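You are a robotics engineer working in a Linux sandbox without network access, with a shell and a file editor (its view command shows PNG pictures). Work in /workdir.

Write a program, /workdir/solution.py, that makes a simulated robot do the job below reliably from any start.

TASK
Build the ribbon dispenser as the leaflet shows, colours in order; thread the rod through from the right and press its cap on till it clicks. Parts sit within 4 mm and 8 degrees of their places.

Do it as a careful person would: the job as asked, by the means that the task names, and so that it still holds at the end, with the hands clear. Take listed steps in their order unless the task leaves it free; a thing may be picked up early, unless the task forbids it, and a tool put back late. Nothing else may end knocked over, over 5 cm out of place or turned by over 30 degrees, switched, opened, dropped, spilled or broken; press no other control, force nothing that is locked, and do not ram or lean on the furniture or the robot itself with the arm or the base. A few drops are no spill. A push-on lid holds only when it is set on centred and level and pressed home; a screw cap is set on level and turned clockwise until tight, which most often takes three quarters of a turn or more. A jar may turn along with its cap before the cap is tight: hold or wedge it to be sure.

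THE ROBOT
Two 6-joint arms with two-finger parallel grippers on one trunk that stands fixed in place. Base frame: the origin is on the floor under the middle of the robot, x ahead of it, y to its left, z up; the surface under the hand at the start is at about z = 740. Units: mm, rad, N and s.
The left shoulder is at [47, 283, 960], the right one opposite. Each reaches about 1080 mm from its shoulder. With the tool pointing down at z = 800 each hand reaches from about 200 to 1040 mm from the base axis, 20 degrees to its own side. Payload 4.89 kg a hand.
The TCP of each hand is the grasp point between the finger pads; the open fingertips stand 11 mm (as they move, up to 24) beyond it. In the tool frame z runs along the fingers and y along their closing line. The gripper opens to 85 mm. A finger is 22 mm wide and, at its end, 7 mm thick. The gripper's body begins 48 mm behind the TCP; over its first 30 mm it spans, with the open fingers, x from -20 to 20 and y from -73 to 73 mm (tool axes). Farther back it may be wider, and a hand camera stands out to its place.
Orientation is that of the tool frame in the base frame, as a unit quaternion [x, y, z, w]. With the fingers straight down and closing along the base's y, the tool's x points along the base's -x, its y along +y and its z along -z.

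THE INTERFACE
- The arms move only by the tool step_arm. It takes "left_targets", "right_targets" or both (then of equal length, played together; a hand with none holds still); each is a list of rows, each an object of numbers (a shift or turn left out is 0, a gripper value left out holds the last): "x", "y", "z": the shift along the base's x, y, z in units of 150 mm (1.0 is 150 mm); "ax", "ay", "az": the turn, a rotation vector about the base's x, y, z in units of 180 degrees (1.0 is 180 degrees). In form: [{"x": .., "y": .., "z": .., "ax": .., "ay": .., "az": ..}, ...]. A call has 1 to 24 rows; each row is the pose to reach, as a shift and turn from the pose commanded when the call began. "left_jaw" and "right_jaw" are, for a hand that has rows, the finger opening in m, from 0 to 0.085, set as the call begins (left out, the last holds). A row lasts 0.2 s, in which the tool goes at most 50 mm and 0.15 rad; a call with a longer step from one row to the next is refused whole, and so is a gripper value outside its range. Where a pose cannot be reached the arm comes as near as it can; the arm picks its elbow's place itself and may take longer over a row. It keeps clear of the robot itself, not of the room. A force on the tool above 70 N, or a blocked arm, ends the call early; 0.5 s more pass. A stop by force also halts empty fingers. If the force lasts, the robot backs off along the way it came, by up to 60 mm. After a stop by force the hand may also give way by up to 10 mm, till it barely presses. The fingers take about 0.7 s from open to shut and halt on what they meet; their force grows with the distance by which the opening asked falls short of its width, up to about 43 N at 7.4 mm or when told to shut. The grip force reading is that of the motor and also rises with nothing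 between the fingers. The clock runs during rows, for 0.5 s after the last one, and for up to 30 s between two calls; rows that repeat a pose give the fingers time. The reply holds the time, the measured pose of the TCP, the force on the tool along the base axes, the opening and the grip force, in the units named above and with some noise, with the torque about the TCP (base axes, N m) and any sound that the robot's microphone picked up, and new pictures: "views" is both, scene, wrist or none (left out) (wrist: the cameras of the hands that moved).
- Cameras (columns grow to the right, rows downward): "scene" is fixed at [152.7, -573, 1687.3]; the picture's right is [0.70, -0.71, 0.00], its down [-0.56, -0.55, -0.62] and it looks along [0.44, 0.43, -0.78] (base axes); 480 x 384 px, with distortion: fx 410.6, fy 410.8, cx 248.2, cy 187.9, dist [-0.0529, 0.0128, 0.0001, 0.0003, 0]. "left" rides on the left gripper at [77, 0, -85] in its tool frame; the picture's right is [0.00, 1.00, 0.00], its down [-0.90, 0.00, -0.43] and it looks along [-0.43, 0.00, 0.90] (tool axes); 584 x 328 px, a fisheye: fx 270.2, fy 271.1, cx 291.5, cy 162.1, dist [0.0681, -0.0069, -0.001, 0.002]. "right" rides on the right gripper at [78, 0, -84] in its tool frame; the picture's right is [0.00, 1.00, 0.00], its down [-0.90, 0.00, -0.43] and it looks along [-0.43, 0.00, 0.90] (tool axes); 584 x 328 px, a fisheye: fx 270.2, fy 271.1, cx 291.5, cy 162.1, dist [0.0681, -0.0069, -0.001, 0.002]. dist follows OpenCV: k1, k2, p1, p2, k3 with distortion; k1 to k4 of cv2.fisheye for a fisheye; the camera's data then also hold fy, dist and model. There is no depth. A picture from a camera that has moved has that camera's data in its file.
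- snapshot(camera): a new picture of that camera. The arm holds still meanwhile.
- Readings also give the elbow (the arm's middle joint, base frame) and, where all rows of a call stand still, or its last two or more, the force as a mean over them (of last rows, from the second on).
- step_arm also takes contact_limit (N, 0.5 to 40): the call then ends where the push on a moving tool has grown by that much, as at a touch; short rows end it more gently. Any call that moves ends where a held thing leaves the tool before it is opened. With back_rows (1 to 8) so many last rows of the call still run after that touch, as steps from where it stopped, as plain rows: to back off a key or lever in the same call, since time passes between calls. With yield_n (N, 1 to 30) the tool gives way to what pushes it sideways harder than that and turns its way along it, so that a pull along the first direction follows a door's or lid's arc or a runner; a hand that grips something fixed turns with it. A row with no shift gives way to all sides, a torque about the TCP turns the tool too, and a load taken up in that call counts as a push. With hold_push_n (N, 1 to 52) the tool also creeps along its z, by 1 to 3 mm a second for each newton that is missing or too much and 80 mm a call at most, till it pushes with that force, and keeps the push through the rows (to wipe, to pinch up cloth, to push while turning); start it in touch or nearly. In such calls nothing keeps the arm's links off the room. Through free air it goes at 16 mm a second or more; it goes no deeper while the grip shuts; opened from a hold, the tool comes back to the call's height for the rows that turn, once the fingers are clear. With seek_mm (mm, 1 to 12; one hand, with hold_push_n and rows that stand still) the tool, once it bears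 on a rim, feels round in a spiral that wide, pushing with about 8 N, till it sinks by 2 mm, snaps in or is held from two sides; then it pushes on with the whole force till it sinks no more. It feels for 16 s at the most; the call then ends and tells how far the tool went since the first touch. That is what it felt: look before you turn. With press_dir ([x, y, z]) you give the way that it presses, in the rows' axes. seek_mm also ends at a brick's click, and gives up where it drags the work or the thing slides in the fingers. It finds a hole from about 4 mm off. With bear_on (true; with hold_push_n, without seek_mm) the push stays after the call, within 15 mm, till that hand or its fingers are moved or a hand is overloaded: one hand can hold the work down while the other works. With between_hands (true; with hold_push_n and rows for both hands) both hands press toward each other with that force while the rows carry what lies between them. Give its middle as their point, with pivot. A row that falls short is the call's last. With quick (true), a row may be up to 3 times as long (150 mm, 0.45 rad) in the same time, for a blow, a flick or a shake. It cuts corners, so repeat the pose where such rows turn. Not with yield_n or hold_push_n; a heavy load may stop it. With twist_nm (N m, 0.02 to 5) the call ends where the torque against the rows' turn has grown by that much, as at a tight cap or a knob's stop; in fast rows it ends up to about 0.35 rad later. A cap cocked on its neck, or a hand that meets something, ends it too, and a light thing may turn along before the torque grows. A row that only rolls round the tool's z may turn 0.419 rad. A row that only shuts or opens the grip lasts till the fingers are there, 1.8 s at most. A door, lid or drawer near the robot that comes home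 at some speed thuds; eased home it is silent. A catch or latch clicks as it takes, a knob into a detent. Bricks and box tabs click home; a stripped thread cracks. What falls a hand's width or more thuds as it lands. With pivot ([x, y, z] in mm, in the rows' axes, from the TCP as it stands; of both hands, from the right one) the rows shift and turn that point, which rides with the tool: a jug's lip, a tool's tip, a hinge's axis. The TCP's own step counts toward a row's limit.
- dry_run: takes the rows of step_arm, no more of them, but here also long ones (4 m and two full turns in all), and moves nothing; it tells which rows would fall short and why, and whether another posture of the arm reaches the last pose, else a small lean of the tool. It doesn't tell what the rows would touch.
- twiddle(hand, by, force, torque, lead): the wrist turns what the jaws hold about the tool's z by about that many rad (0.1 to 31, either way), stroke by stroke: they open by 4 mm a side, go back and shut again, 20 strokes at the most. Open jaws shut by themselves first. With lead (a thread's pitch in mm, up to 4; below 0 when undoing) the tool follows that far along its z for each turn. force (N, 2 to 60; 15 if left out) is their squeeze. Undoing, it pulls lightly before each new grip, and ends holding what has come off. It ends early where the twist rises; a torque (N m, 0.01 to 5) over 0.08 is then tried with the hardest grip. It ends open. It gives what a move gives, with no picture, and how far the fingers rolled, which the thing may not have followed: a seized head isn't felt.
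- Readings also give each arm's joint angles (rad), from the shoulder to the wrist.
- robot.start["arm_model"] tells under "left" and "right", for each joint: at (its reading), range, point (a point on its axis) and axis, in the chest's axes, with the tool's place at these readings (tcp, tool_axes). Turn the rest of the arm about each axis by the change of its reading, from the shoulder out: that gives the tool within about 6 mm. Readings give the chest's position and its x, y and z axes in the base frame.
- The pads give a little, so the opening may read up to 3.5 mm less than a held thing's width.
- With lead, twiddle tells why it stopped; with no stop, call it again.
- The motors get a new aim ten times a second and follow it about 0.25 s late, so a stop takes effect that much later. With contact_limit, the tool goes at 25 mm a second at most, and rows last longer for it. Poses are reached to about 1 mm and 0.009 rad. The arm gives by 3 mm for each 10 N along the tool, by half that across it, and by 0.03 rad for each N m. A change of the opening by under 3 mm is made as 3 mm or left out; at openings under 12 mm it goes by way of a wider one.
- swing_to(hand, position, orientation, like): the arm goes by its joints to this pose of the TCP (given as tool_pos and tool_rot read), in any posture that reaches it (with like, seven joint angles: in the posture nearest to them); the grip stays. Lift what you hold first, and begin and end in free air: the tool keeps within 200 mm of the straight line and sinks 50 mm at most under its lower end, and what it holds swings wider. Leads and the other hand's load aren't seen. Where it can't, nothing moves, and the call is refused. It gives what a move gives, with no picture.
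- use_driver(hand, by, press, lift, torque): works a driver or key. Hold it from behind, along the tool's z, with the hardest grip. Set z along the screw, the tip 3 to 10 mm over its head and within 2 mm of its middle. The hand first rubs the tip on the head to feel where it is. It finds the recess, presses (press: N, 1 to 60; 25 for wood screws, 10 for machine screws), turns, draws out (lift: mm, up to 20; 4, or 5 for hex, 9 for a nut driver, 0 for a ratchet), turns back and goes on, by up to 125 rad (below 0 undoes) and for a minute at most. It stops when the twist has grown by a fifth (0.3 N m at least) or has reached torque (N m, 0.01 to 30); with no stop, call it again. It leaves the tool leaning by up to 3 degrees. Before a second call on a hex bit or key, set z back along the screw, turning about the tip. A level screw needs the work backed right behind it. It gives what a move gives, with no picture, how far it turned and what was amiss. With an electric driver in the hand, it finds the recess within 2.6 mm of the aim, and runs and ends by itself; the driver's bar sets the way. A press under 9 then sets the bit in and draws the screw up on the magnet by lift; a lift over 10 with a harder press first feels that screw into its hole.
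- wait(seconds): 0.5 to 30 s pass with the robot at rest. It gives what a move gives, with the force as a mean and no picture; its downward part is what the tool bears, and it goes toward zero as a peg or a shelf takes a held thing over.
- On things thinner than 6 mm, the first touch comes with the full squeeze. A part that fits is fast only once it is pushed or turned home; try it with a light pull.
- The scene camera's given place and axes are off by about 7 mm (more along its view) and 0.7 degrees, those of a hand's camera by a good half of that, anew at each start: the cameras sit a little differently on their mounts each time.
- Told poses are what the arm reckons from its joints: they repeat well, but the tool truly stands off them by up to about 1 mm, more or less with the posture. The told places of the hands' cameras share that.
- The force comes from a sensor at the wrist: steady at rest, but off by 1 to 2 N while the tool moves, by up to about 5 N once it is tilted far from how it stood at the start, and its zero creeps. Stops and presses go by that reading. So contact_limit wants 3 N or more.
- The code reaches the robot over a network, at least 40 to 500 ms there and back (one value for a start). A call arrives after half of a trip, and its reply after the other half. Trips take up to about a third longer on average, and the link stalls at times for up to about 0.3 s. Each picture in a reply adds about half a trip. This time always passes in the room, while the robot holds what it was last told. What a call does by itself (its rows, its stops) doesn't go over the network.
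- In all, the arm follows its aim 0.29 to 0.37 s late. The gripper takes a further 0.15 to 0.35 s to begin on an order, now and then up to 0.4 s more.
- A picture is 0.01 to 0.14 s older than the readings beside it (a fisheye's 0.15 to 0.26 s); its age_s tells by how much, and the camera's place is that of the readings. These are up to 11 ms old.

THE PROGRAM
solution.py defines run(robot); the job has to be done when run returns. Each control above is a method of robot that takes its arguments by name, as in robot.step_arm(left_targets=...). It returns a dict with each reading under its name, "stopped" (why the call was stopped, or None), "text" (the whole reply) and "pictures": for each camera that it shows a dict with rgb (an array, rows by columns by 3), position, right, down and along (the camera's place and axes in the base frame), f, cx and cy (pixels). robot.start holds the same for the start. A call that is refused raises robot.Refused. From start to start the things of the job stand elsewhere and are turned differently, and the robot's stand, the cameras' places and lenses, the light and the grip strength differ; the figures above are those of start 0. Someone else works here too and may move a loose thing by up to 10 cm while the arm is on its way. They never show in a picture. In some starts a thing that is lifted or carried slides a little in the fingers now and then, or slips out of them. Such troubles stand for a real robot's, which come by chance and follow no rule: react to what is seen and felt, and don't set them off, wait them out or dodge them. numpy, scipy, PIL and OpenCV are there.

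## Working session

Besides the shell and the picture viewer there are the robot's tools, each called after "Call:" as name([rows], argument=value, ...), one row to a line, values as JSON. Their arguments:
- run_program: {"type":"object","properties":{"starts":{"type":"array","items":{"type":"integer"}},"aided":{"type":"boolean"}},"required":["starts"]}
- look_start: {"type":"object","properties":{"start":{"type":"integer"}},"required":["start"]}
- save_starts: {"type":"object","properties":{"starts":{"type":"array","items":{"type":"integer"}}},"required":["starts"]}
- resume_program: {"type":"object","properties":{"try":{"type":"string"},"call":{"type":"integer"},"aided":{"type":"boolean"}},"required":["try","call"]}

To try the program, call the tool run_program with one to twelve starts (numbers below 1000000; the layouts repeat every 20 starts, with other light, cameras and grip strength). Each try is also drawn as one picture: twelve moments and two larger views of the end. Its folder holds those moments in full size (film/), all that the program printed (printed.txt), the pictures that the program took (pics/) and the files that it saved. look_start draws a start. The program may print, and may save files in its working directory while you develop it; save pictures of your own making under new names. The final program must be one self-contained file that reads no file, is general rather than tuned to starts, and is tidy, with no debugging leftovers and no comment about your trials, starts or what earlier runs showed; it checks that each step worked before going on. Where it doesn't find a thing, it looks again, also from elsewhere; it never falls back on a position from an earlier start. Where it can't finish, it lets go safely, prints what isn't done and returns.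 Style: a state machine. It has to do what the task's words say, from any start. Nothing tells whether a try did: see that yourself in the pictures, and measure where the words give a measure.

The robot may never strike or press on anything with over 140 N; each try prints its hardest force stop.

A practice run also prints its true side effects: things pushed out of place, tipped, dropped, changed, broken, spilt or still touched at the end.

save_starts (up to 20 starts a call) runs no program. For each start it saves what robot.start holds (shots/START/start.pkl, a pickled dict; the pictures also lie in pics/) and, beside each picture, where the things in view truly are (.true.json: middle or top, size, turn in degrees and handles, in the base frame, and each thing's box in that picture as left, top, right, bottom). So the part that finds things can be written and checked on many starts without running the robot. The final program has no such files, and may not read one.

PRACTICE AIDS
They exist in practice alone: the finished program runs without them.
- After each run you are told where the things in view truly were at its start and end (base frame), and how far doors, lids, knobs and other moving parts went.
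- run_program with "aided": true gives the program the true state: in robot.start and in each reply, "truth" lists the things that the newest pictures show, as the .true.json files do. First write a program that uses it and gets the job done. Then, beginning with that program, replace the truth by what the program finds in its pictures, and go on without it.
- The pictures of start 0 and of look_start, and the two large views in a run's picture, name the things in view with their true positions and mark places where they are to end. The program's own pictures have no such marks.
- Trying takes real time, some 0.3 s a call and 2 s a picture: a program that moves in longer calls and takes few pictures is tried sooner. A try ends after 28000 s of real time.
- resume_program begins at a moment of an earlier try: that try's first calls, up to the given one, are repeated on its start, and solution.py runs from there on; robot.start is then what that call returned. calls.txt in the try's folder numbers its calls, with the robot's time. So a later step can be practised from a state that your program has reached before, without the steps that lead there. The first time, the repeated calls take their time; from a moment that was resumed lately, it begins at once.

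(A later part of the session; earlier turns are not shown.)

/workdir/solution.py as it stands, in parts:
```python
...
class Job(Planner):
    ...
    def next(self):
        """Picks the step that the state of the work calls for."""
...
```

View /workdir/v/a.png

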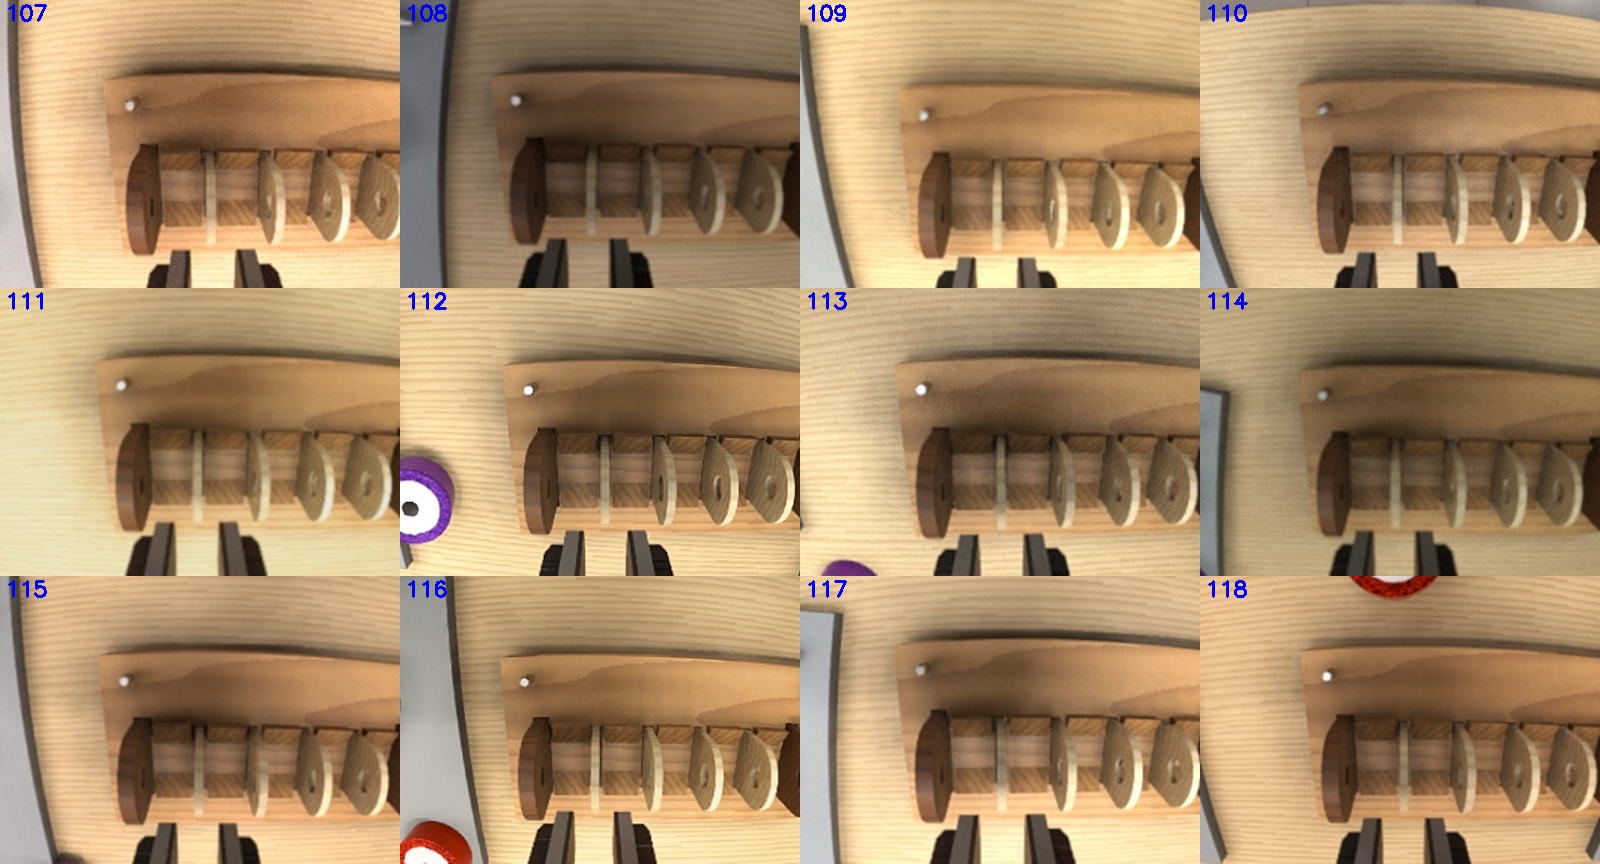

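Call:
run_program(starts=[119,120,121,122,123,124,125,126,127,128,129,130], aided=false)

```text
start 119: the program ran to its end; ended at 1160 s after 416 calls; force stops 0; side effects: none; picture: runs/035_start119/film.png
truly, at the start (base frame, mm): dispenser base middle [704.0, 48.0, 758.0], turned -180.0 degrees; end plate middle [627.0, 374.0, 776.0], turned -94.0 degrees; end plate middle [622.0, 313.0, 776.0], turned -94.0 degrees; plywood divider middle [707.0, 368.0, 773.0], turned -94.0 degrees; plywood divider middle [703.0, 314.0, 773.0], turned -94.0 degrees; plywood divider middle [699.0, 260.0, 773.0], turned -94.0 degrees; plywood divider middle [694.0, 206.0, 773.0], turned -94.0 degrees; taped ribbon roll middle [604.0, -64.0, 752.0], turned 127.0 degrees; taped ribbon roll middle [594.0, -214.0, 766.0], turned -102.0 degrees; taped ribbon roll middle [561.0, -403.0, 752.0], turned -11.0 degrees; taped ribbon roll middle [575.0, -302.0, 766.0], turned -102.0 degrees; taped ribbon roll middle [771.0, -197.0, 760.0], turned 77.0 degrees; headed rod middle [500.0, -242.0, 768.0], turned -105.0 degrees; ribbon guide middle [527.0, 273.0, 767.0], turned -116.0 degrees; rod cap middle [617.0, 279.0, 764.0], turned -170.0 degrees; ribbon board middle [600.0, -262.0, 755.0], turned -102.0 degrees
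truly, at the end (base frame, mm): dispenser base middle [708.0, 56.0, 758.0], turned -90.0 degrees; end plate middle [715.0, 138.0, 784.0], turned -90.0 degrees; end plate middle [716.0, -26.0, 784.0], turned -90.0 degrees; plywood divider middle [716.0, 8.0, 781.0], turned -90.0 degrees; plywood divider middle [715.0, 40.0, 781.0], turned -90.0 degrees; taped ribbon roll middle [715.0, 120.0, 790.0], turned 0.0 degrees; taped ribbon roll middle [716.0, 88.0, 790.0], turned 0.0 degrees; taped ribbon roll middle [715.0, 57.0, 790.0], turned -180.0 degrees; taped ribbon roll middle [715.0, 24.0, 790.0], turned 0.0 degrees; taped ribbon roll middle [717.0, -6.0, 790.0], turned 0.0 degrees; headed rod middle [715.0, 53.0, 789.0], turned -87.0 degrees; ribbon guide middle [666.0, 56.0, 775.0], turned -90.0 degrees; rod cap middle [716.0, 152.0, 789.0], turned 0.0 degrees; satin petal box middle [510.0, -655.0, 755.0], turned -91.0 degrees; hair clip box middle [610.0, -655.0, 756.0], turned -90.0 degrees; divider board middle [616.0, 294.0, 747.0], turned -94.0 degrees
CARRY: the cap slipped out of the fingers
The dispenser is built.

start 120: the program ran to its end; ended at 1178 s after 399 calls; force stops 0; side effects: none; picture: runs/035_start120/film.png
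truly, at the start (base frame, mm): dispenser base middle [592.0, -64.0, 758.0], turned -110.0 degrees; end plate middle [632.0, 324.0, 776.0], turned -94.0 degrees; end plate middle [627.0, 263.0, 776.0], turned -94.0 degrees; plywood divider middle [712.0, 318.0, 773.0], turned -94.0 degrees; plywood divider middle [707.0, 264.0, 773.0], turned -94.0 degrees; plywood divider middle [703.0, 210.0, 773.0], turned -94.0 degrees; plywood divider middle [699.0, 156.0, 773.0], turned -94.0 degrees; taped ribbon roll middle [703.0, -273.0, 763.0], turned 11.0 degrees; taped ribbon roll middle [546.0, -296.0, 766.0], turned -168.0 degrees; taped ribbon roll middle [439.0, -217.0, 759.0], turned 5.0 degrees; taped ribbon roll middle [556.0, -377.0, 766.0], turned 170.0 degrees; taped ribbon roll middle [662.0, -538.0, 752.0], turned -49.0 degrees; headed rod middle [463.0, -363.0, 768.0], turned -92.0 degrees; ribbon guide middle [508.0, 196.0, 767.0], turned 86.0 degrees; rod cap middle [642.0, 215.0, 764.0], turned 139.0 degrees; divider board middle [621.0, 244.0, 747.0], turned -94.0 degrees
truly, at the end (base frame, mm): dispenser base middle [592.0, -64.0, 758.0], turned -110.0 degrees; end plate middle [627.0, 10.0, 784.0], turned -110.0 degrees; end plate middle [571.0, -144.0, 784.0], turned -110.0 degrees; plywood divider middle [583.0, -112.0, 781.0], turned -110.0 degrees; plywood divider middle [594.0, -82.0, 781.0], turned -110.0 degrees; plywood divider middle [604.0, -52.0, 781.0], turned -110.0 degrees; plywood divider middle [616.0, -21.0, 781.0], turned -110.0 degrees; taped ribbon roll middle [621.0, -7.0, 790.0], turned -20.0 degrees; taped ribbon roll middle [609.0, -36.0, 790.0], turned 160.0 degrees; taped ribbon roll middle [599.0, -66.0, 790.0],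 turned 160.0 degrees; taped ribbon roll middle [588.0, -97.0, 790.0], turned -20.0 degrees; taped ribbon roll middle [577.0, -125.0, 790.0], turned 160.0 degrees; headed rod middle [598.0, -69.0, 789.0], turned -110.0 degrees; ribbon guide middle [552.0, -50.0, 775.0], turned 70.0 degrees; rod cap middle [632.0, 24.0, 789.0], turned 160.0 degrees; ribbon board middle [565.0, -358.0, 755.0], turned -88.0 degrees
TAKE: the guide is not where it was
The dispenser is built.

start 121: the program ran to its end; ended at 1256 s after 435 calls; force stops 0; side effects: none; picture: runs/035_start121/film.png
truly, at the start (base frame, mm): dispenser base middle [706.0, -74.0, 758.0], turned -176.0 degrees; end plate middle [760.0, 321.0, 776.0], turned -109.0 degrees; end plate middle [740.0, 264.0, 776.0], turned -109.0 degrees; plywood divider middle [836.0, 295.0, 773.0], turned -109.0 degrees; plywood divider middle [818.0, 244.0, 773.0], turned -109.0 degrees; plywood divider middle [800.0, 193.0, 773.0], turned -109.0 degrees; plywood divider middle [782.0, 142.0, 773.0], turned -109.0 degrees; taped ribbon roll middle [704.0, -483.0, 752.0], turned -167.0 degrees; taped ribbon roll middle [662.0, -251.0, 766.0], turned -89.0 degrees; taped ribbon roll middle [836.0, -429.0, 752.0], turned 127.0 degrees; taped ribbon roll middle [664.0, -341.0, 766.0], turned -89.0 degrees; taped ribbon roll middle [831.0, -192.0, 760.0], turned 140.0 degrees; headed rod middle [576.0, -299.0, 768.0], turned -92.0 degrees; ribbon guide middle [589.0, 211.0, 767.0], turned -73.0 degrees; rod cap middle [713.0, 188.0, 764.0], turned -110.0 degrees; divider board middle [728.0, 247.0, 747.0], turned -109.0 degrees
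truly, at the end (base frame, mm): dispenser base middle [644.0, -45.0, 758.0], turned -90.0 degrees; end plate middle [652.0, 37.0, 784.0], turned -90.0 degrees; end plate middle [651.0, -127.0, 784.0], turned -90.0 degrees; plywood divider middle [651.0, -92.0, 781.0], turned -90.0 degrees; plywood divider middle [651.0, -61.0, 781.0], turned -90.0 degrees; taped ribbon roll middle [653.0, 20.0, 790.0], turned 0.0 degrees; taped ribbon roll middle [653.0, -12.0, 790.0], turned 0.0 degrees; taped ribbon roll middle [651.0, -44.0, 790.0], turned 0.0 degrees; taped ribbon roll middle [652.0, -76.0, 790.0], turned 0.0 degrees; taped ribbon roll middle [652.0, -107.0, 790.0], turned 180.0 degrees; headed rod middle [651.0, -48.0, 789.0], turned -90.0 degrees; ribbon guide middle [602.0, -44.0, 775.0], turned -90.0 degrees; rod cap middle [651.0, 52.0, 789.0], turned 0.0 degrees; satin petal box middle [560.0, -705.0, 755.0], turned -91.0 degrees; ribbon board middle [678.0, -296.0, 755.0], turned -89.0 degrees; hair clip box middle [660.0, -705.0, 756.0], turned -90.0 degrees
TAKE: the green roll is not where it was
CARRY: the purple roll slipped out of the fingers
The dispenser is built.

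start 122: the program ran to its end; ended at 1231 s after 393 calls; force stops 0; side effects: none; picture: runs/035_start122/film.png
truly, at the start (base frame, mm): dispenser base middle [797.0, 42.0, 758.0], turned -39.0 degrees; end plate middle [734.0, 401.0, 776.0], turned -81.0 degrees; end plate middle [743.0, 341.0, 776.0], turned -81.0 degrees; plywood divider middle [813.0, 413.0, 773.0], turned -81.0 degrees; plywood divider middle [821.0, 360.0, 773.0], turned -81.0 degrees; plywood divider middle [829.0, 306.0, 773.0], turned -81.0 degrees; plywood divider middle [837.0, 253.0, 773.0], turned -81.0 degrees; taped ribbon roll middle [829.0, -386.0, 762.0], turned 143.0 degrees; taped ribbon roll middle [736.0, -215.0, 766.0], turned -89.0 degrees; taped ribbon roll middle [915.0, -357.0, 752.0], turned 11.0 degrees; taped ribbon roll middle [738.0, -305.0, 766.0], turned -89.0 degrees; taped ribbon roll middle [610.0, 77.0, 752.0], turned 128.0 degrees; headed rod middle [650.0, -264.0, 768.0], turned -92.0 degrees; ribbon guide middle [551.0, 270.0, 753.0], turned 83.0 degrees; rod cap middle [762.0, 301.0, 764.0], turned 90.0 degrees; divider board middle [741.0, 320.0, 747.0], turned -81.0 degrees
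truly, at the end (base frame, mm): dispenser base middle [747.0, 49.0, 758.0], turned -90.0 degrees; end plate middle [755.0, 132.0, 784.0], turned -90.0 degrees; end plate middle [755.0, -33.0, 784.0], turned -90.0 degrees; plywood divider middle [756.0, 2.0, 781.0], turned -90.0 degrees; plywood divider middle [756.0, 34.0, 781.0], turned -90.0 degrees; taped ribbon roll middle [755.0, 112.0, 790.0], turned -180.0 degrees; taped ribbon roll middle [756.0, 82.0, 790.0], turned 180.0 degrees; taped ribbon roll middle [755.0, 50.0, 790.0], turned 0.0 degrees; taped ribbon roll middle [754.0, 18.0, 790.0], turned 0.0 degrees; taped ribbon roll middle [756.0, -13.0, 790.0], turned -180.0 degrees; headed rod middle [755.0, 46.0, 789.0], turned -87.0 degrees; ribbon guide middle [705.0, 50.0, 775.0], turned 90.0 degrees; rod cap middle [755.0, 146.0, 789.0], turned -180.0 degrees; satin petal box middle [610.0, -655.0, 755.0], turned -91.0 degrees; hair clip box middle [710.0, -655.0, 756.0], turned -90.0 degrees; divider board middle [741.0, 320.0, 747.0], turned -81.0 degrees
The dispenser is built.

start 123: the program ran to its end; ended at 1350 s after 445 calls; force stops 0; side effects: none; picture: runs/035_start123/film.png
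truly, at the start (base frame, mm): dispenser base middle [754.0, -77.0, 758.0], turned 70.0 degrees; end plate middle [774.0, 282.0, 776.0], turned -82.0 degrees; end plate middle [782.0, 222.0, 776.0], turned -82.0 degrees; plywood divider middle [854.0, 293.0, 773.0], turned -82.0 degrees; plywood divider middle [861.0, 239.0, 773.0], turned -82.0 degrees; plywood divider middle [868.0, 186.0, 773.0], turned -82.0 degrees; plywood divider middle [875.0, 132.0, 773.0], turned -82.0 degrees; taped ribbon roll middle [683.0, -500.0, 763.0], turned 89.0 degrees; taped ribbon roll middle [758.0, -326.0, 766.0], turned -2.0 degrees; taped ribbon roll middle [820.0, -415.0, 766.0], turned 160.0 degrees; taped ribbon roll middle [684.0, -420.0, 766.0], turned -89.0 degrees; taped ribbon roll middle [913.0, -229.0, 752.0], turned 142.0 degrees; headed rod middle [596.0, -379.0, 768.0], turned -89.0 degrees; ribbon guide middle [648.0, 280.0, 767.0], turned -50.0 degrees; rod cap middle [757.0, 152.0, 764.0], turned 17.0 degrees; divider board middle [780.0, 201.0, 747.0], turned -82.0 degrees
truly, at the end (base frame, mm): dispenser base middle [639.0, -87.0, 758.0], turned -90.0 degrees; end plate middle [648.0, -5.0, 784.0], turned -90.0 degrees; end plate middle [647.0, -169.0, 784.0], turned -90.0 degrees; plywood divider middle [647.0, -134.0, 781.0], turned -90.0 degrees; plywood divider middle [647.0, -102.0, 781.0], turned -90.0 degrees; plywood divider middle [647.0, -70.0, 781.0], turned -90.0 degrees; taped ribbon roll middle [647.0, -22.0, 790.0], turned 180.0 degrees; taped ribbon roll middle [646.0, -54.0, 790.0], turned 0.0 degrees; taped ribbon roll middle [647.0, -86.0, 790.0], turned 0.0 degrees; taped ribbon roll middle [646.0, -118.0, 790.0], turned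 0.0 degrees; taped ribbon roll middle [647.0, -149.0, 790.0], turned 0.0 degrees; headed rod middle [647.0, -90.0, 789.0], turned -5.0 degrees; ribbon guide middle [597.0, -86.0, 775.0], turned -90.0 degrees; rod cap middle [648.0, 10.0, 789.0], turned 179.0 degrees; ribbon board middle [698.0, -375.0, 755.0], turned -89.0 degrees; satin petal box middle [610.0, -755.0, 755.0], turned -91.0 degrees
TAKE: the white roll is not where it was
CARRY: the red roll slipped out of the fingers
The dispenser is built.

start 124: the program ran to its end; ended at 1232 s after 451 calls; force stops 0; side effects: none; picture: runs/035_start124/film.png
truly, at the start (base frame, mm): dispenser base middle [694.0, -156.0, 758.0], turned -86.0 degrees; end plate middle [740.0, 256.0, 776.0], turned -94.0 degrees; end plate middle [736.0, 196.0, 776.0], turned -94.0 degrees; plywood divider middle [820.0, 251.0, 773.0], turned -94.0 degrees; plywood divider middle [817.0, 197.0, 773.0], turned -94.0 degrees; plywood divider middle [813.0, 143.0, 773.0], turned -94.0 degrees; plywood divider middle [809.0, 89.0, 773.0], turned -94.0 degrees; taped ribbon roll middle [863.0, -449.0, 766.0], turned 134.0 degrees; taped ribbon roll middle [733.0, -355.0, 766.0], turned -92.0 degrees; taped ribbon roll middle [903.0, -325.0, 760.0], turned -130.0 degrees; taped ribbon roll middle [697.0, -460.0, 766.0], turned -176.0 degrees; taped ribbon roll middle [857.0, -43.0, 752.0], turned 80.0 degrees; headed rod middle [644.0, -399.0, 768.0], turned -93.0 degrees; ribbon guide middle [589.0, 199.0, 765.0], turned 56.0 degrees; rod cap middle [766.0, 138.0, 764.0], turned -159.0 degrees; divider board middle [730.0, 176.0, 747.0], turned -94.0 degrees
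truly, at the end (base frame, mm): dispenser base middle [638.0, -92.0, 758.0], turned -90.0 degrees; end plate middle [646.0, -10.0, 784.0], turned -90.0 degrees; end plate middle [646.0, -174.0, 784.0], turned -90.0 degrees; plywood divider middle [646.0, -140.0, 781.0], turned -90.0 degrees; plywood divider middle [646.0, -108.0, 781.0], turned -90.0 degrees; taped ribbon roll middle [647.0, -28.0, 790.0], turned 0.0 degrees; taped ribbon roll middle [647.0, -60.0, 790.0], turned 0.0 degrees; taped ribbon roll middle [645.0, -91.0, 790.0], turned 0.0 degrees; taped ribbon roll middle [647.0, -124.0, 790.0], turned -180.0 degrees; taped ribbon roll middle [647.0, -155.0, 790.0], turned 180.0 degrees; headed rod middle [646.0, -95.0, 789.0], turned -87.0 degrees; ribbon guide middle [596.0, -92.0, 775.0], turned 90.0 degrees; rod cap middle [647.0, 4.0, 789.0], turned 0.0 degrees; ribbon board middle [746.0, -400.0, 755.0], turned -92.0 degrees; satin petal box middle [610.0, -805.0, 755.0], turned -91.0 degrees
CARRY: the end plate slipped out of the fingers
TAKE: the red roll is not where it was
The dispenser is built.

start 125: the program ran to its end; ended at 1123 s after 394 calls; force stops 0; side effects: none; picture: runs/035_start125/film.png
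truly, at the start (base frame, mm): dispenser base middle [648.0, -57.0, 758.0], turned 86.0 degrees; end plate middle [587.0, 299.0, 776.0], turned -90.0 degrees; end plate middle [587.0, 238.0, 776.0], turned -90.0 degrees; plywood divider middle [667.0, 299.0, 773.0], turned -90.0 degrees; plywood divider middle [667.0, 245.0, 773.0], turned -90.0 degrees; plywood divider middle [667.0, 191.0, 773.0], turned -90.0 degrees; plywood divider middle [667.0, 137.0, 773.0], turned -90.0 degrees; taped ribbon roll middle [628.0, -537.0, 752.0], turned -85.0 degrees; taped ribbon roll middle [532.0, -296.0, 766.0], turned -88.0 degrees; taped ribbon roll middle [388.0, -384.0, 752.0], turned -21.0 degrees; taped ribbon roll middle [535.0, -385.0, 766.0], turned -88.0 degrees; taped ribbon roll middle [500.0, -138.0, 752.0], turned 85.0 degrees; headed rod middle [447.0, -345.0, 768.0], turned -92.0 degrees; ribbon guide middle [422.0, 38.0, 753.0], turned 93.0 degrees; rod cap middle [613.0, 210.0, 764.0], turned -175.0 degrees; divider board middle [582.0, 218.0, 747.0], turned -90.0 degrees
truly, at the end (base frame, mm): dispenser base middle [605.0, -21.0, 758.0], turned -90.0 degrees; end plate middle [614.0, 61.0, 784.0], turned -90.0 degrees; end plate middle [614.0, -104.0, 784.0], turned -90.0 degrees; plywood divider middle [614.0, -70.0, 781.0], turned -90.0 degrees; plywood divider middle [614.0, -38.0, 781.0], turned -90.0 degrees; taped ribbon roll middle [612.0, 43.0, 790.0], turned 180.0 degrees; taped ribbon roll middle [613.0, 11.0, 790.0], turned 0.0 degrees; taped ribbon roll middle [613.0, -21.0, 790.0], turned 0.0 degrees; taped ribbon roll middle [613.0, -53.0, 790.0], turned 0.0 degrees; taped ribbon roll middle [613.0, -84.0, 790.0], turned 0.0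 degrees; headed rod middle [614.0, -24.0, 789.0], turned -88.0 degrees; ribbon guide middle [563.0, -21.0, 775.0], turned 90.0 degrees; rod cap middle [613.0, 75.0, 789.0], turned 0.0 degrees; ribbon board middle [549.0, -340.0, 755.0], turned -88.0 degrees; satin petal box middle [460.0, -755.0, 755.0], turned -91.0 degrees; hair clip box middle [560.0, -755.0, 756.0], turned -90.0 degrees
The dispenser is built.

start 126: the program ran to its end; ended at 1074 s after 388 calls; force stops 0; side effects: none; picture: runs/035_start126/film.png
truly, at the start (base frame, mm): dispenser base middle [563.0, 50.0, 758.0], turned 150.0 degrees; end plate middle [633.0, 469.0, 776.0], turned -98.0 degrees; end plate middle [624.0, 408.0, 776.0], turned -98.0 degrees; plywood divider middle [712.0, 458.0, 773.0], turned -98.0 degrees; plywood divider middle [704.0, 404.0, 773.0], turned -98.0 degrees; plywood divider middle [697.0, 351.0, 773.0], turned -98.0 degrees; plywood divider middle [690.0, 297.0, 773.0], turned -98.0 degrees; taped ribbon roll middle [661.0, -375.0, 752.0], turned -132.0 degrees; taped ribbon roll middle [580.0, -150.0, 766.0], turned -94.0 degrees; taped ribbon roll middle [745.0, -267.0, 759.0], turned 147.0 degrees; taped ribbon roll middle [574.0, -240.0, 766.0], turned -94.0 degrees; taped ribbon roll middle [738.0, 5.0, 752.0], turned 103.0 degrees; headed rod middle [490.0, -190.0, 768.0], turned -97.0 degrees; ribbon guide middle [419.0, 276.0, 753.0], turned -102.0 degrees; rod cap middle [569.0, 371.0, 764.0], turned 93.0 degrees; ribbon board middle [592.0, -196.0, 755.0], turned -94.0 degrees
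truly, at the end (base frame, mm): dispenser base middle [604.0, 56.0, 758.0], turned -90.0 degrees; end plate middle [612.0, 138.0, 784.0], turned -90.0 degrees; end plate middle [612.0, -26.0, 784.0], turned -90.0 degrees; plywood divider middle [612.0, 8.0, 781.0], turned -90.0 degrees; plywood divider middle [612.0, 40.0, 781.0], turned -90.0 degrees; taped ribbon roll middle [612.0, 120.0, 790.0], turned 0.0 degrees; taped ribbon roll middle [612.0, 88.0, 790.0], turned 0.0 degrees; taped ribbon roll middle [611.0, 56.0, 790.0], turned 180.0 degrees; taped ribbon roll middle [612.0, 23.0, 790.0], turned 0.0 degrees; taped ribbon roll middle [612.0, -8.0, 790.0], turned -180.0 degrees; headed rod middle [612.0, 53.0, 789.0], turned -86.0 degrees; ribbon guide middle [562.0, 56.0, 775.0], turned -90.0 degrees; rod cap middle [612.0, 152.0, 789.0], turned 180.0 degrees; satin petal box middle [460.0, -605.0, 755.0], turned -91.0 degrees; hair clip box middle [560.0, -605.0, 756.0], turned -90.0 degrees; shipping label middle [665.0, -650.0, 815.0], turned -90.0 degrees
The dispenser is built.

start 127: the program ran to its end; ended at 1240 s after 403 calls; force stops 0; side effects: none; picture: runs/035_start127/film.png
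truly, at the start (base frame, mm): dispenser base middle [664.0, -80.0, 758.0], turned 47.0 degrees; end plate middle [739.0, 289.0, 776.0], turned -92.0 degrees; end plate middle [737.0, 228.0, 776.0], turned -92.0 degrees; plywood divider middle [819.0, 286.0, 773.0], turned -92.0 degrees; plywood divider middle [817.0, 232.0, 773.0], turned -92.0 degrees; plywood divider middle [815.0, 178.0, 773.0], turned -92.0 degrees; plywood divider middle [813.0, 124.0, 773.0], turned -92.0 degrees; taped ribbon roll middle [809.0, -488.0, 752.0], turned -38.0 degrees; taped ribbon roll middle [673.0, -318.0, 766.0], turned -114.0 degrees; taped ribbon roll middle [500.0, -310.0, 752.0], turned -16.0 degrees; taped ribbon roll middle [635.0, -419.0, 766.0], turned -96.0 degrees; taped ribbon roll middle [865.0, -158.0, 752.0], turned 66.0 degrees; headed rod middle [553.0, -366.0, 768.0], turned -100.0 degrees; ribbon guide middle [614.0, 245.0, 767.0], turned -121.0 degrees; rod cap middle [742.0, 163.0, 764.0], turned -82.0 degrees; ribbon board middle [654.0, -376.0, 755.0], turned -96.0 degrees
truly, at the end (base frame, mm): dispenser base middle [652.0, -85.0, 758.0], turned -90.0 degrees; end plate middle [660.0, -3.0, 784.0], turned -90.0 degrees; end plate middle [660.0, -167.0, 784.0], turned -90.0 degrees; plywood divider middle [660.0, -133.0, 781.0], turned -90.0 degrees; plywood divider middle [660.0, -101.0, 781.0], turned -90.0 degrees; taped ribbon roll middle [659.0, -20.0, 790.0], turned -180.0 degrees; taped ribbon roll middle [660.0, -52.0, 790.0], turned 0.0 degrees; taped ribbon roll middle [659.0, -85.0, 790.0], turned 0.0 degrees; taped ribbon roll middle [659.0, -116.0, 790.0], turned 0.0 degrees; taped ribbon roll middle [659.0, -147.0, 790.0],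 turned -180.0 degrees; headed rod middle [660.0, -88.0, 789.0], turned -175.0 degrees; ribbon guide middle [610.0, -84.0, 775.0], turned -90.0 degrees; rod cap middle [660.0, 12.0, 789.0], turned 0.0 degrees; ribbon board middle [654.0, -376.0, 755.0], turned -96.0 degrees; satin petal box middle [560.0, -755.0, 755.0], turned -91.0 degrees; hair clip box middle [660.0, -755.0, 756.0], turned -90.0 degrees
LOWER: the white roll does not go in
The dispenser is built.

start 128: the program ran to its end; ended at 1081 s after 396 calls; force stops 0; side effects: none; picture: runs/035_start128/film.png
truly, at the start (base frame, mm): dispenser base middle [622.0, 7.0, 758.0], turned -90.0 degrees; end plate middle [594.0, 418.0, 776.0], turned -85.0 degrees; end plate middle [599.0, 357.0, 776.0], turned -85.0 degrees; plywood divider middle [673.0, 426.0, 773.0], turned -85.0 degrees; plywood divider middle [678.0, 372.0, 773.0], turned -85.0 degrees; plywood divider middle [683.0, 318.0, 773.0], turned -85.0 degrees; plywood divider middle [688.0, 264.0, 773.0], turned -85.0 degrees; taped ribbon roll middle [584.0, -399.0, 759.0], turned 84.0 degrees; taped ribbon roll middle [598.0, -201.0, 766.0], turned 49.0 degrees; taped ribbon roll middle [472.0, -36.0, 752.0], turned 8.0 degrees; taped ribbon roll middle [589.0, -301.0, 766.0], turned -102.0 degrees; taped ribbon roll middle [412.0, -219.0, 752.0], turned -80.0 degrees; headed rod middle [513.0, -241.0, 768.0], turned -106.0 degrees; ribbon guide middle [486.0, 147.0, 761.0], turned -99.0 degrees; rod cap middle [583.0, 314.0, 764.0], turned -10.0 degrees; divider board middle [596.0, 337.0, 747.0], turned -85.0 degrees
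truly, at the end (base frame, mm): dispenser base middle [622.0, 7.0, 758.0], turned -90.0 degrees; end plate middle [630.0, 89.0, 784.0], turned -90.0 degrees; end plate middle [630.0, -75.0, 784.0], turned -90.0 degrees; plywood divider middle [630.0, -41.0, 781.0], turned -90.0 degrees; plywood divider middle [630.0, -9.0, 781.0], turned -90.0 degrees; taped ribbon roll middle [630.0, 71.0, 790.0], turned 180.0 degrees; taped ribbon roll middle [629.0, 39.0, 790.0], turned -180.0 degrees; taped ribbon roll middle [630.0, 8.0, 790.0], turned 0.0 degrees; taped ribbon roll middle [629.0, -25.0, 790.0], turned 0.0 degrees; taped ribbon roll middle [630.0, -56.0, 790.0], turned 0.0 degrees; headed rod middle [630.0, 4.0, 789.0], turned -85.0 degrees; ribbon guide middle [580.0, 7.0, 775.0], turned -90.0 degrees; rod cap middle [630.0, 103.0, 789.0], turned 0.0 degrees; satin petal box middle [460.0, -655.0, 755.0], turned -91.0 degrees; hair clip box middle [560.0, -655.0, 756.0], turned -90.0 degrees; divider board middle [596.0, 337.0, 747.0], turned -85.0 degrees
TAKE: the white roll is not where it was
The dispenser is built.

start 129: the program ran to its end; ended at 1156 s after 392 calls; force stops 0; side effects: none; picture: runs/035_start129/film.png
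truly, at the start (base frame, mm): dispenser base middle [712.0, 95.0, 758.0], turned -157.0 degrees; end plate middle [751.0, 459.0, 776.0], turned -94.0 degrees; end plate middle [747.0, 398.0, 776.0], turned -94.0 degrees; plywood divider middle [831.0, 453.0, 773.0], turned -94.0 degrees; plywood divider middle [827.0, 400.0, 773.0], turned -94.0 degrees; plywood divider middle [824.0, 346.0, 773.0], turned -94.0 degrees; plywood divider middle [821.0, 292.0, 773.0], turned -94.0 degrees; taped ribbon roll middle [714.0, -378.0, 752.0], turned -139.0 degrees; taped ribbon roll middle [708.0, -147.0, 766.0], turned -90.0 degrees; taped ribbon roll middle [811.0, -232.0, 766.0], turned -42.0 degrees; taped ribbon roll middle [690.0, -239.0, 766.0], turned -62.0 degrees; taped ribbon roll middle [849.0, -376.0, 752.0], turned 148.0 degrees; headed rod middle [621.0, -195.0, 768.0], turned -92.0 degrees; ribbon guide middle [563.0, 283.0, 753.0], turned 94.0 degrees; rod cap middle [715.0, 360.0, 764.0], turned 47.0 degrees; divider board middle [741.0, 378.0, 747.0], turned -94.0 degrees
truly, at the end (base frame, mm): dispenser base middle [692.0, 92.0, 758.0], turned -90.0 degrees; end plate middle [701.0, 174.0, 784.0], turned -90.0 degrees; end plate middle [700.0, 10.0, 784.0], turned -90.0 degrees; plywood divider middle [700.0, 44.0, 781.0], turned -91.0 degrees; plywood divider middle [700.0, 76.0, 781.0], turned -90.0 degrees; taped ribbon roll middle [701.0, 156.0, 790.0], turned -1.0 degrees; taped ribbon roll middle [702.0, 124.0, 790.0], turned 180.0 degrees; taped ribbon roll middle [701.0, 93.0, 790.0], turned 180.0 degrees; taped ribbon roll middle [701.0, 60.0, 790.0], turned 0.0 degrees; taped ribbon roll middle [700.0, 29.0, 790.0], turned -1.0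 degrees; headed rod middle [701.0, 89.0, 789.0], turned -90.0 degrees; ribbon guide middle [651.0, 92.0, 775.0], turned 90.0 degrees; rod cap middle [701.0, 188.0, 789.0], turned 180.0 degrees; satin petal box middle [610.0, -605.0, 755.0], turned -91.0 degrees; hair clip box middle [710.0, -605.0, 756.0], turned -90.0 degrees; divider board middle [741.0, 378.0, 747.0], turned -94.0 degrees
The dispenser is built.

start 130: the program ran to its end; ended at 1144 s after 418 calls; force stops 0; side effects: none; picture: runs/035_start130/film.png
truly, at the start (base frame, mm): dispenser base middle [764.0, -17.0, 758.0], turned -141.0 degrees; end plate middle [842.0, 336.0, 776.0], turned -101.0 degrees; end plate middle [831.0, 276.0, 776.0], turned -101.0 degrees; plywood divider middle [921.0, 321.0, 773.0], turned -101.0 degrees; plywood divider middle [911.0, 268.0, 773.0], turned -101.0 degrees; plywood divider middle [901.0, 215.0, 773.0], turned -101.0 degrees; plywood divider middle [891.0, 162.0, 773.0], turned -101.0 degrees; taped ribbon roll middle [852.0, -492.0, 752.0], turned -70.0 degrees; taped ribbon roll middle [748.0, -255.0, 766.0], turned 89.0 degrees; taped ribbon roll middle [881.0, -361.0, 766.0], turned 111.0 degrees; taped ribbon roll middle [758.0, -368.0, 766.0], turned -158.0 degrees; taped ribbon roll middle [890.0, -228.0, 766.0], turned 175.0 degrees; headed rod middle [676.0, -323.0, 768.0], turned -86.0 degrees; ribbon guide middle [963.0, 162.0, 753.0], turned -111.0 degrees; rod cap middle [770.0, 238.0, 764.0], turned 106.0 degrees; divider board middle [822.0, 257.0, 747.0], turned -101.0 degrees
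truly, at the end (base frame, mm): dispenser base middle [680.0, -9.0, 758.0], turned -90.0 degrees; end plate middle [689.0, 73.0, 784.0], turned -90.0 degrees; end plate middle [688.0, -91.0, 784.0], turned -90.0 degrees; plywood divider middle [688.0, -57.0, 781.0], turned -90.0 degrees; plywood divider middle [688.0, -26.0, 781.0], turned -90.0 degrees; taped ribbon roll middle [689.0, 54.0, 790.0], turned 179.0 degrees; taped ribbon roll middle [688.0, 22.0, 790.0], turned -180.0 degrees; taped ribbon roll middle [689.0, -9.0, 790.0], turned 0.0 degrees; taped ribbon roll middle [689.0, -41.0, 790.0], turned 0.0 degrees; taped ribbon roll middle [689.0, -72.0, 790.0], turned 0.0 degrees; headed rod middle [689.0, -12.0, 789.0], turned -85.0 degrees; ribbon guide middle [639.0, -9.0, 775.0], turned -90.0 degrees; satin petal box middle [660.0, -705.0, 755.0], turned -91.0 degrees; ribbon board middle [778.0, -315.0, 755.0], turned -87.0 degrees; hair clip box middle [760.0, -705.0, 756.0], turned -90.0 degrees
TAKE: the cap is not where it was
The dispenser is built.
```

```bash
cd /workdir; python - <<'E'
import cv2,glob,numpy as np
A,B=[],[]
for s in range(119,131):
    fs=sorted(glob.glob(f'/workdir/runs/035_start{s}/pics/*.png'),key=lambda f:int(f.split('/')[-1].split('_')[0]))
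    R=['right' in f for f in fs]
    k=next(i for i in range(35,len(fs)) if all(R[i:i+4]))
    for out,f in ((A,fs[-2]),(B,fs[k-1])):
        im=cv2.resize(cv2.imread(f)[0:230,130:450],None,fx=1.25,fy=1.25,interpolation=cv2.INTER_CUBIC)
        cv2.putText(im,str(s),(5,20),0,.7,(255,0,0),2); out.append(im)
for n,ims in (('a',A),('b',B)): cv2.imwrite(f'/workdir/v/{n}.png',np.vstack([np.hstack(ims[i:i+4]) for i in range(0,12,4)]))
E
cmp solution.py runs/035_start130/solution.py && cmp solution.py runs/034_start107/solution.py && echo same file; grep -l slipped runs/03[45]_*/printed.txt | wc -l
```

```text
same file
9
```

View /workdir/v/a.png

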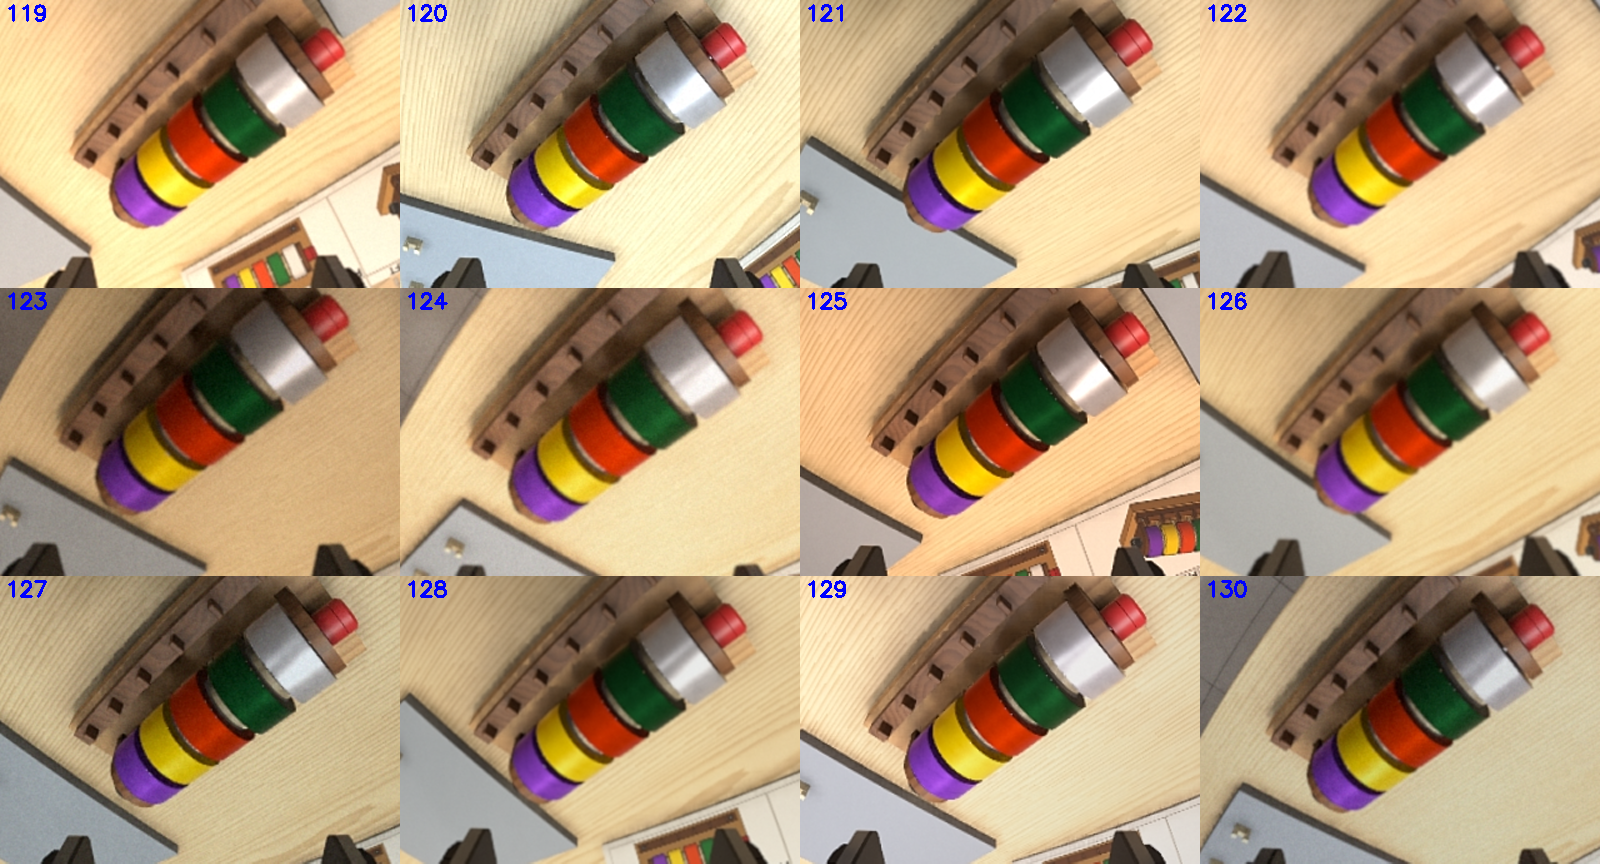

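View /workdir/v/b.png

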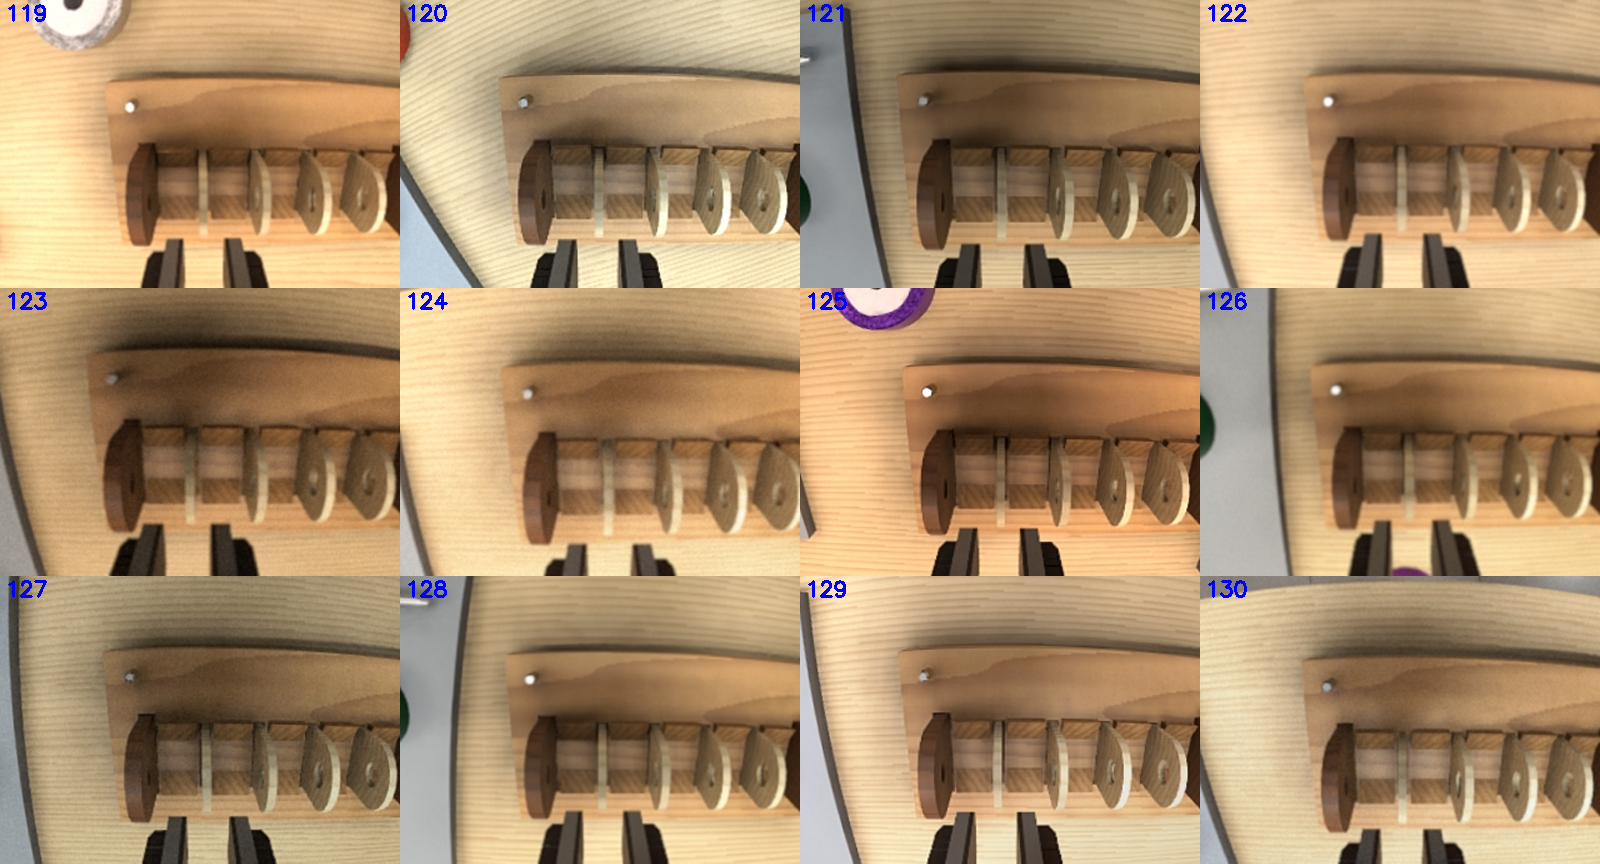

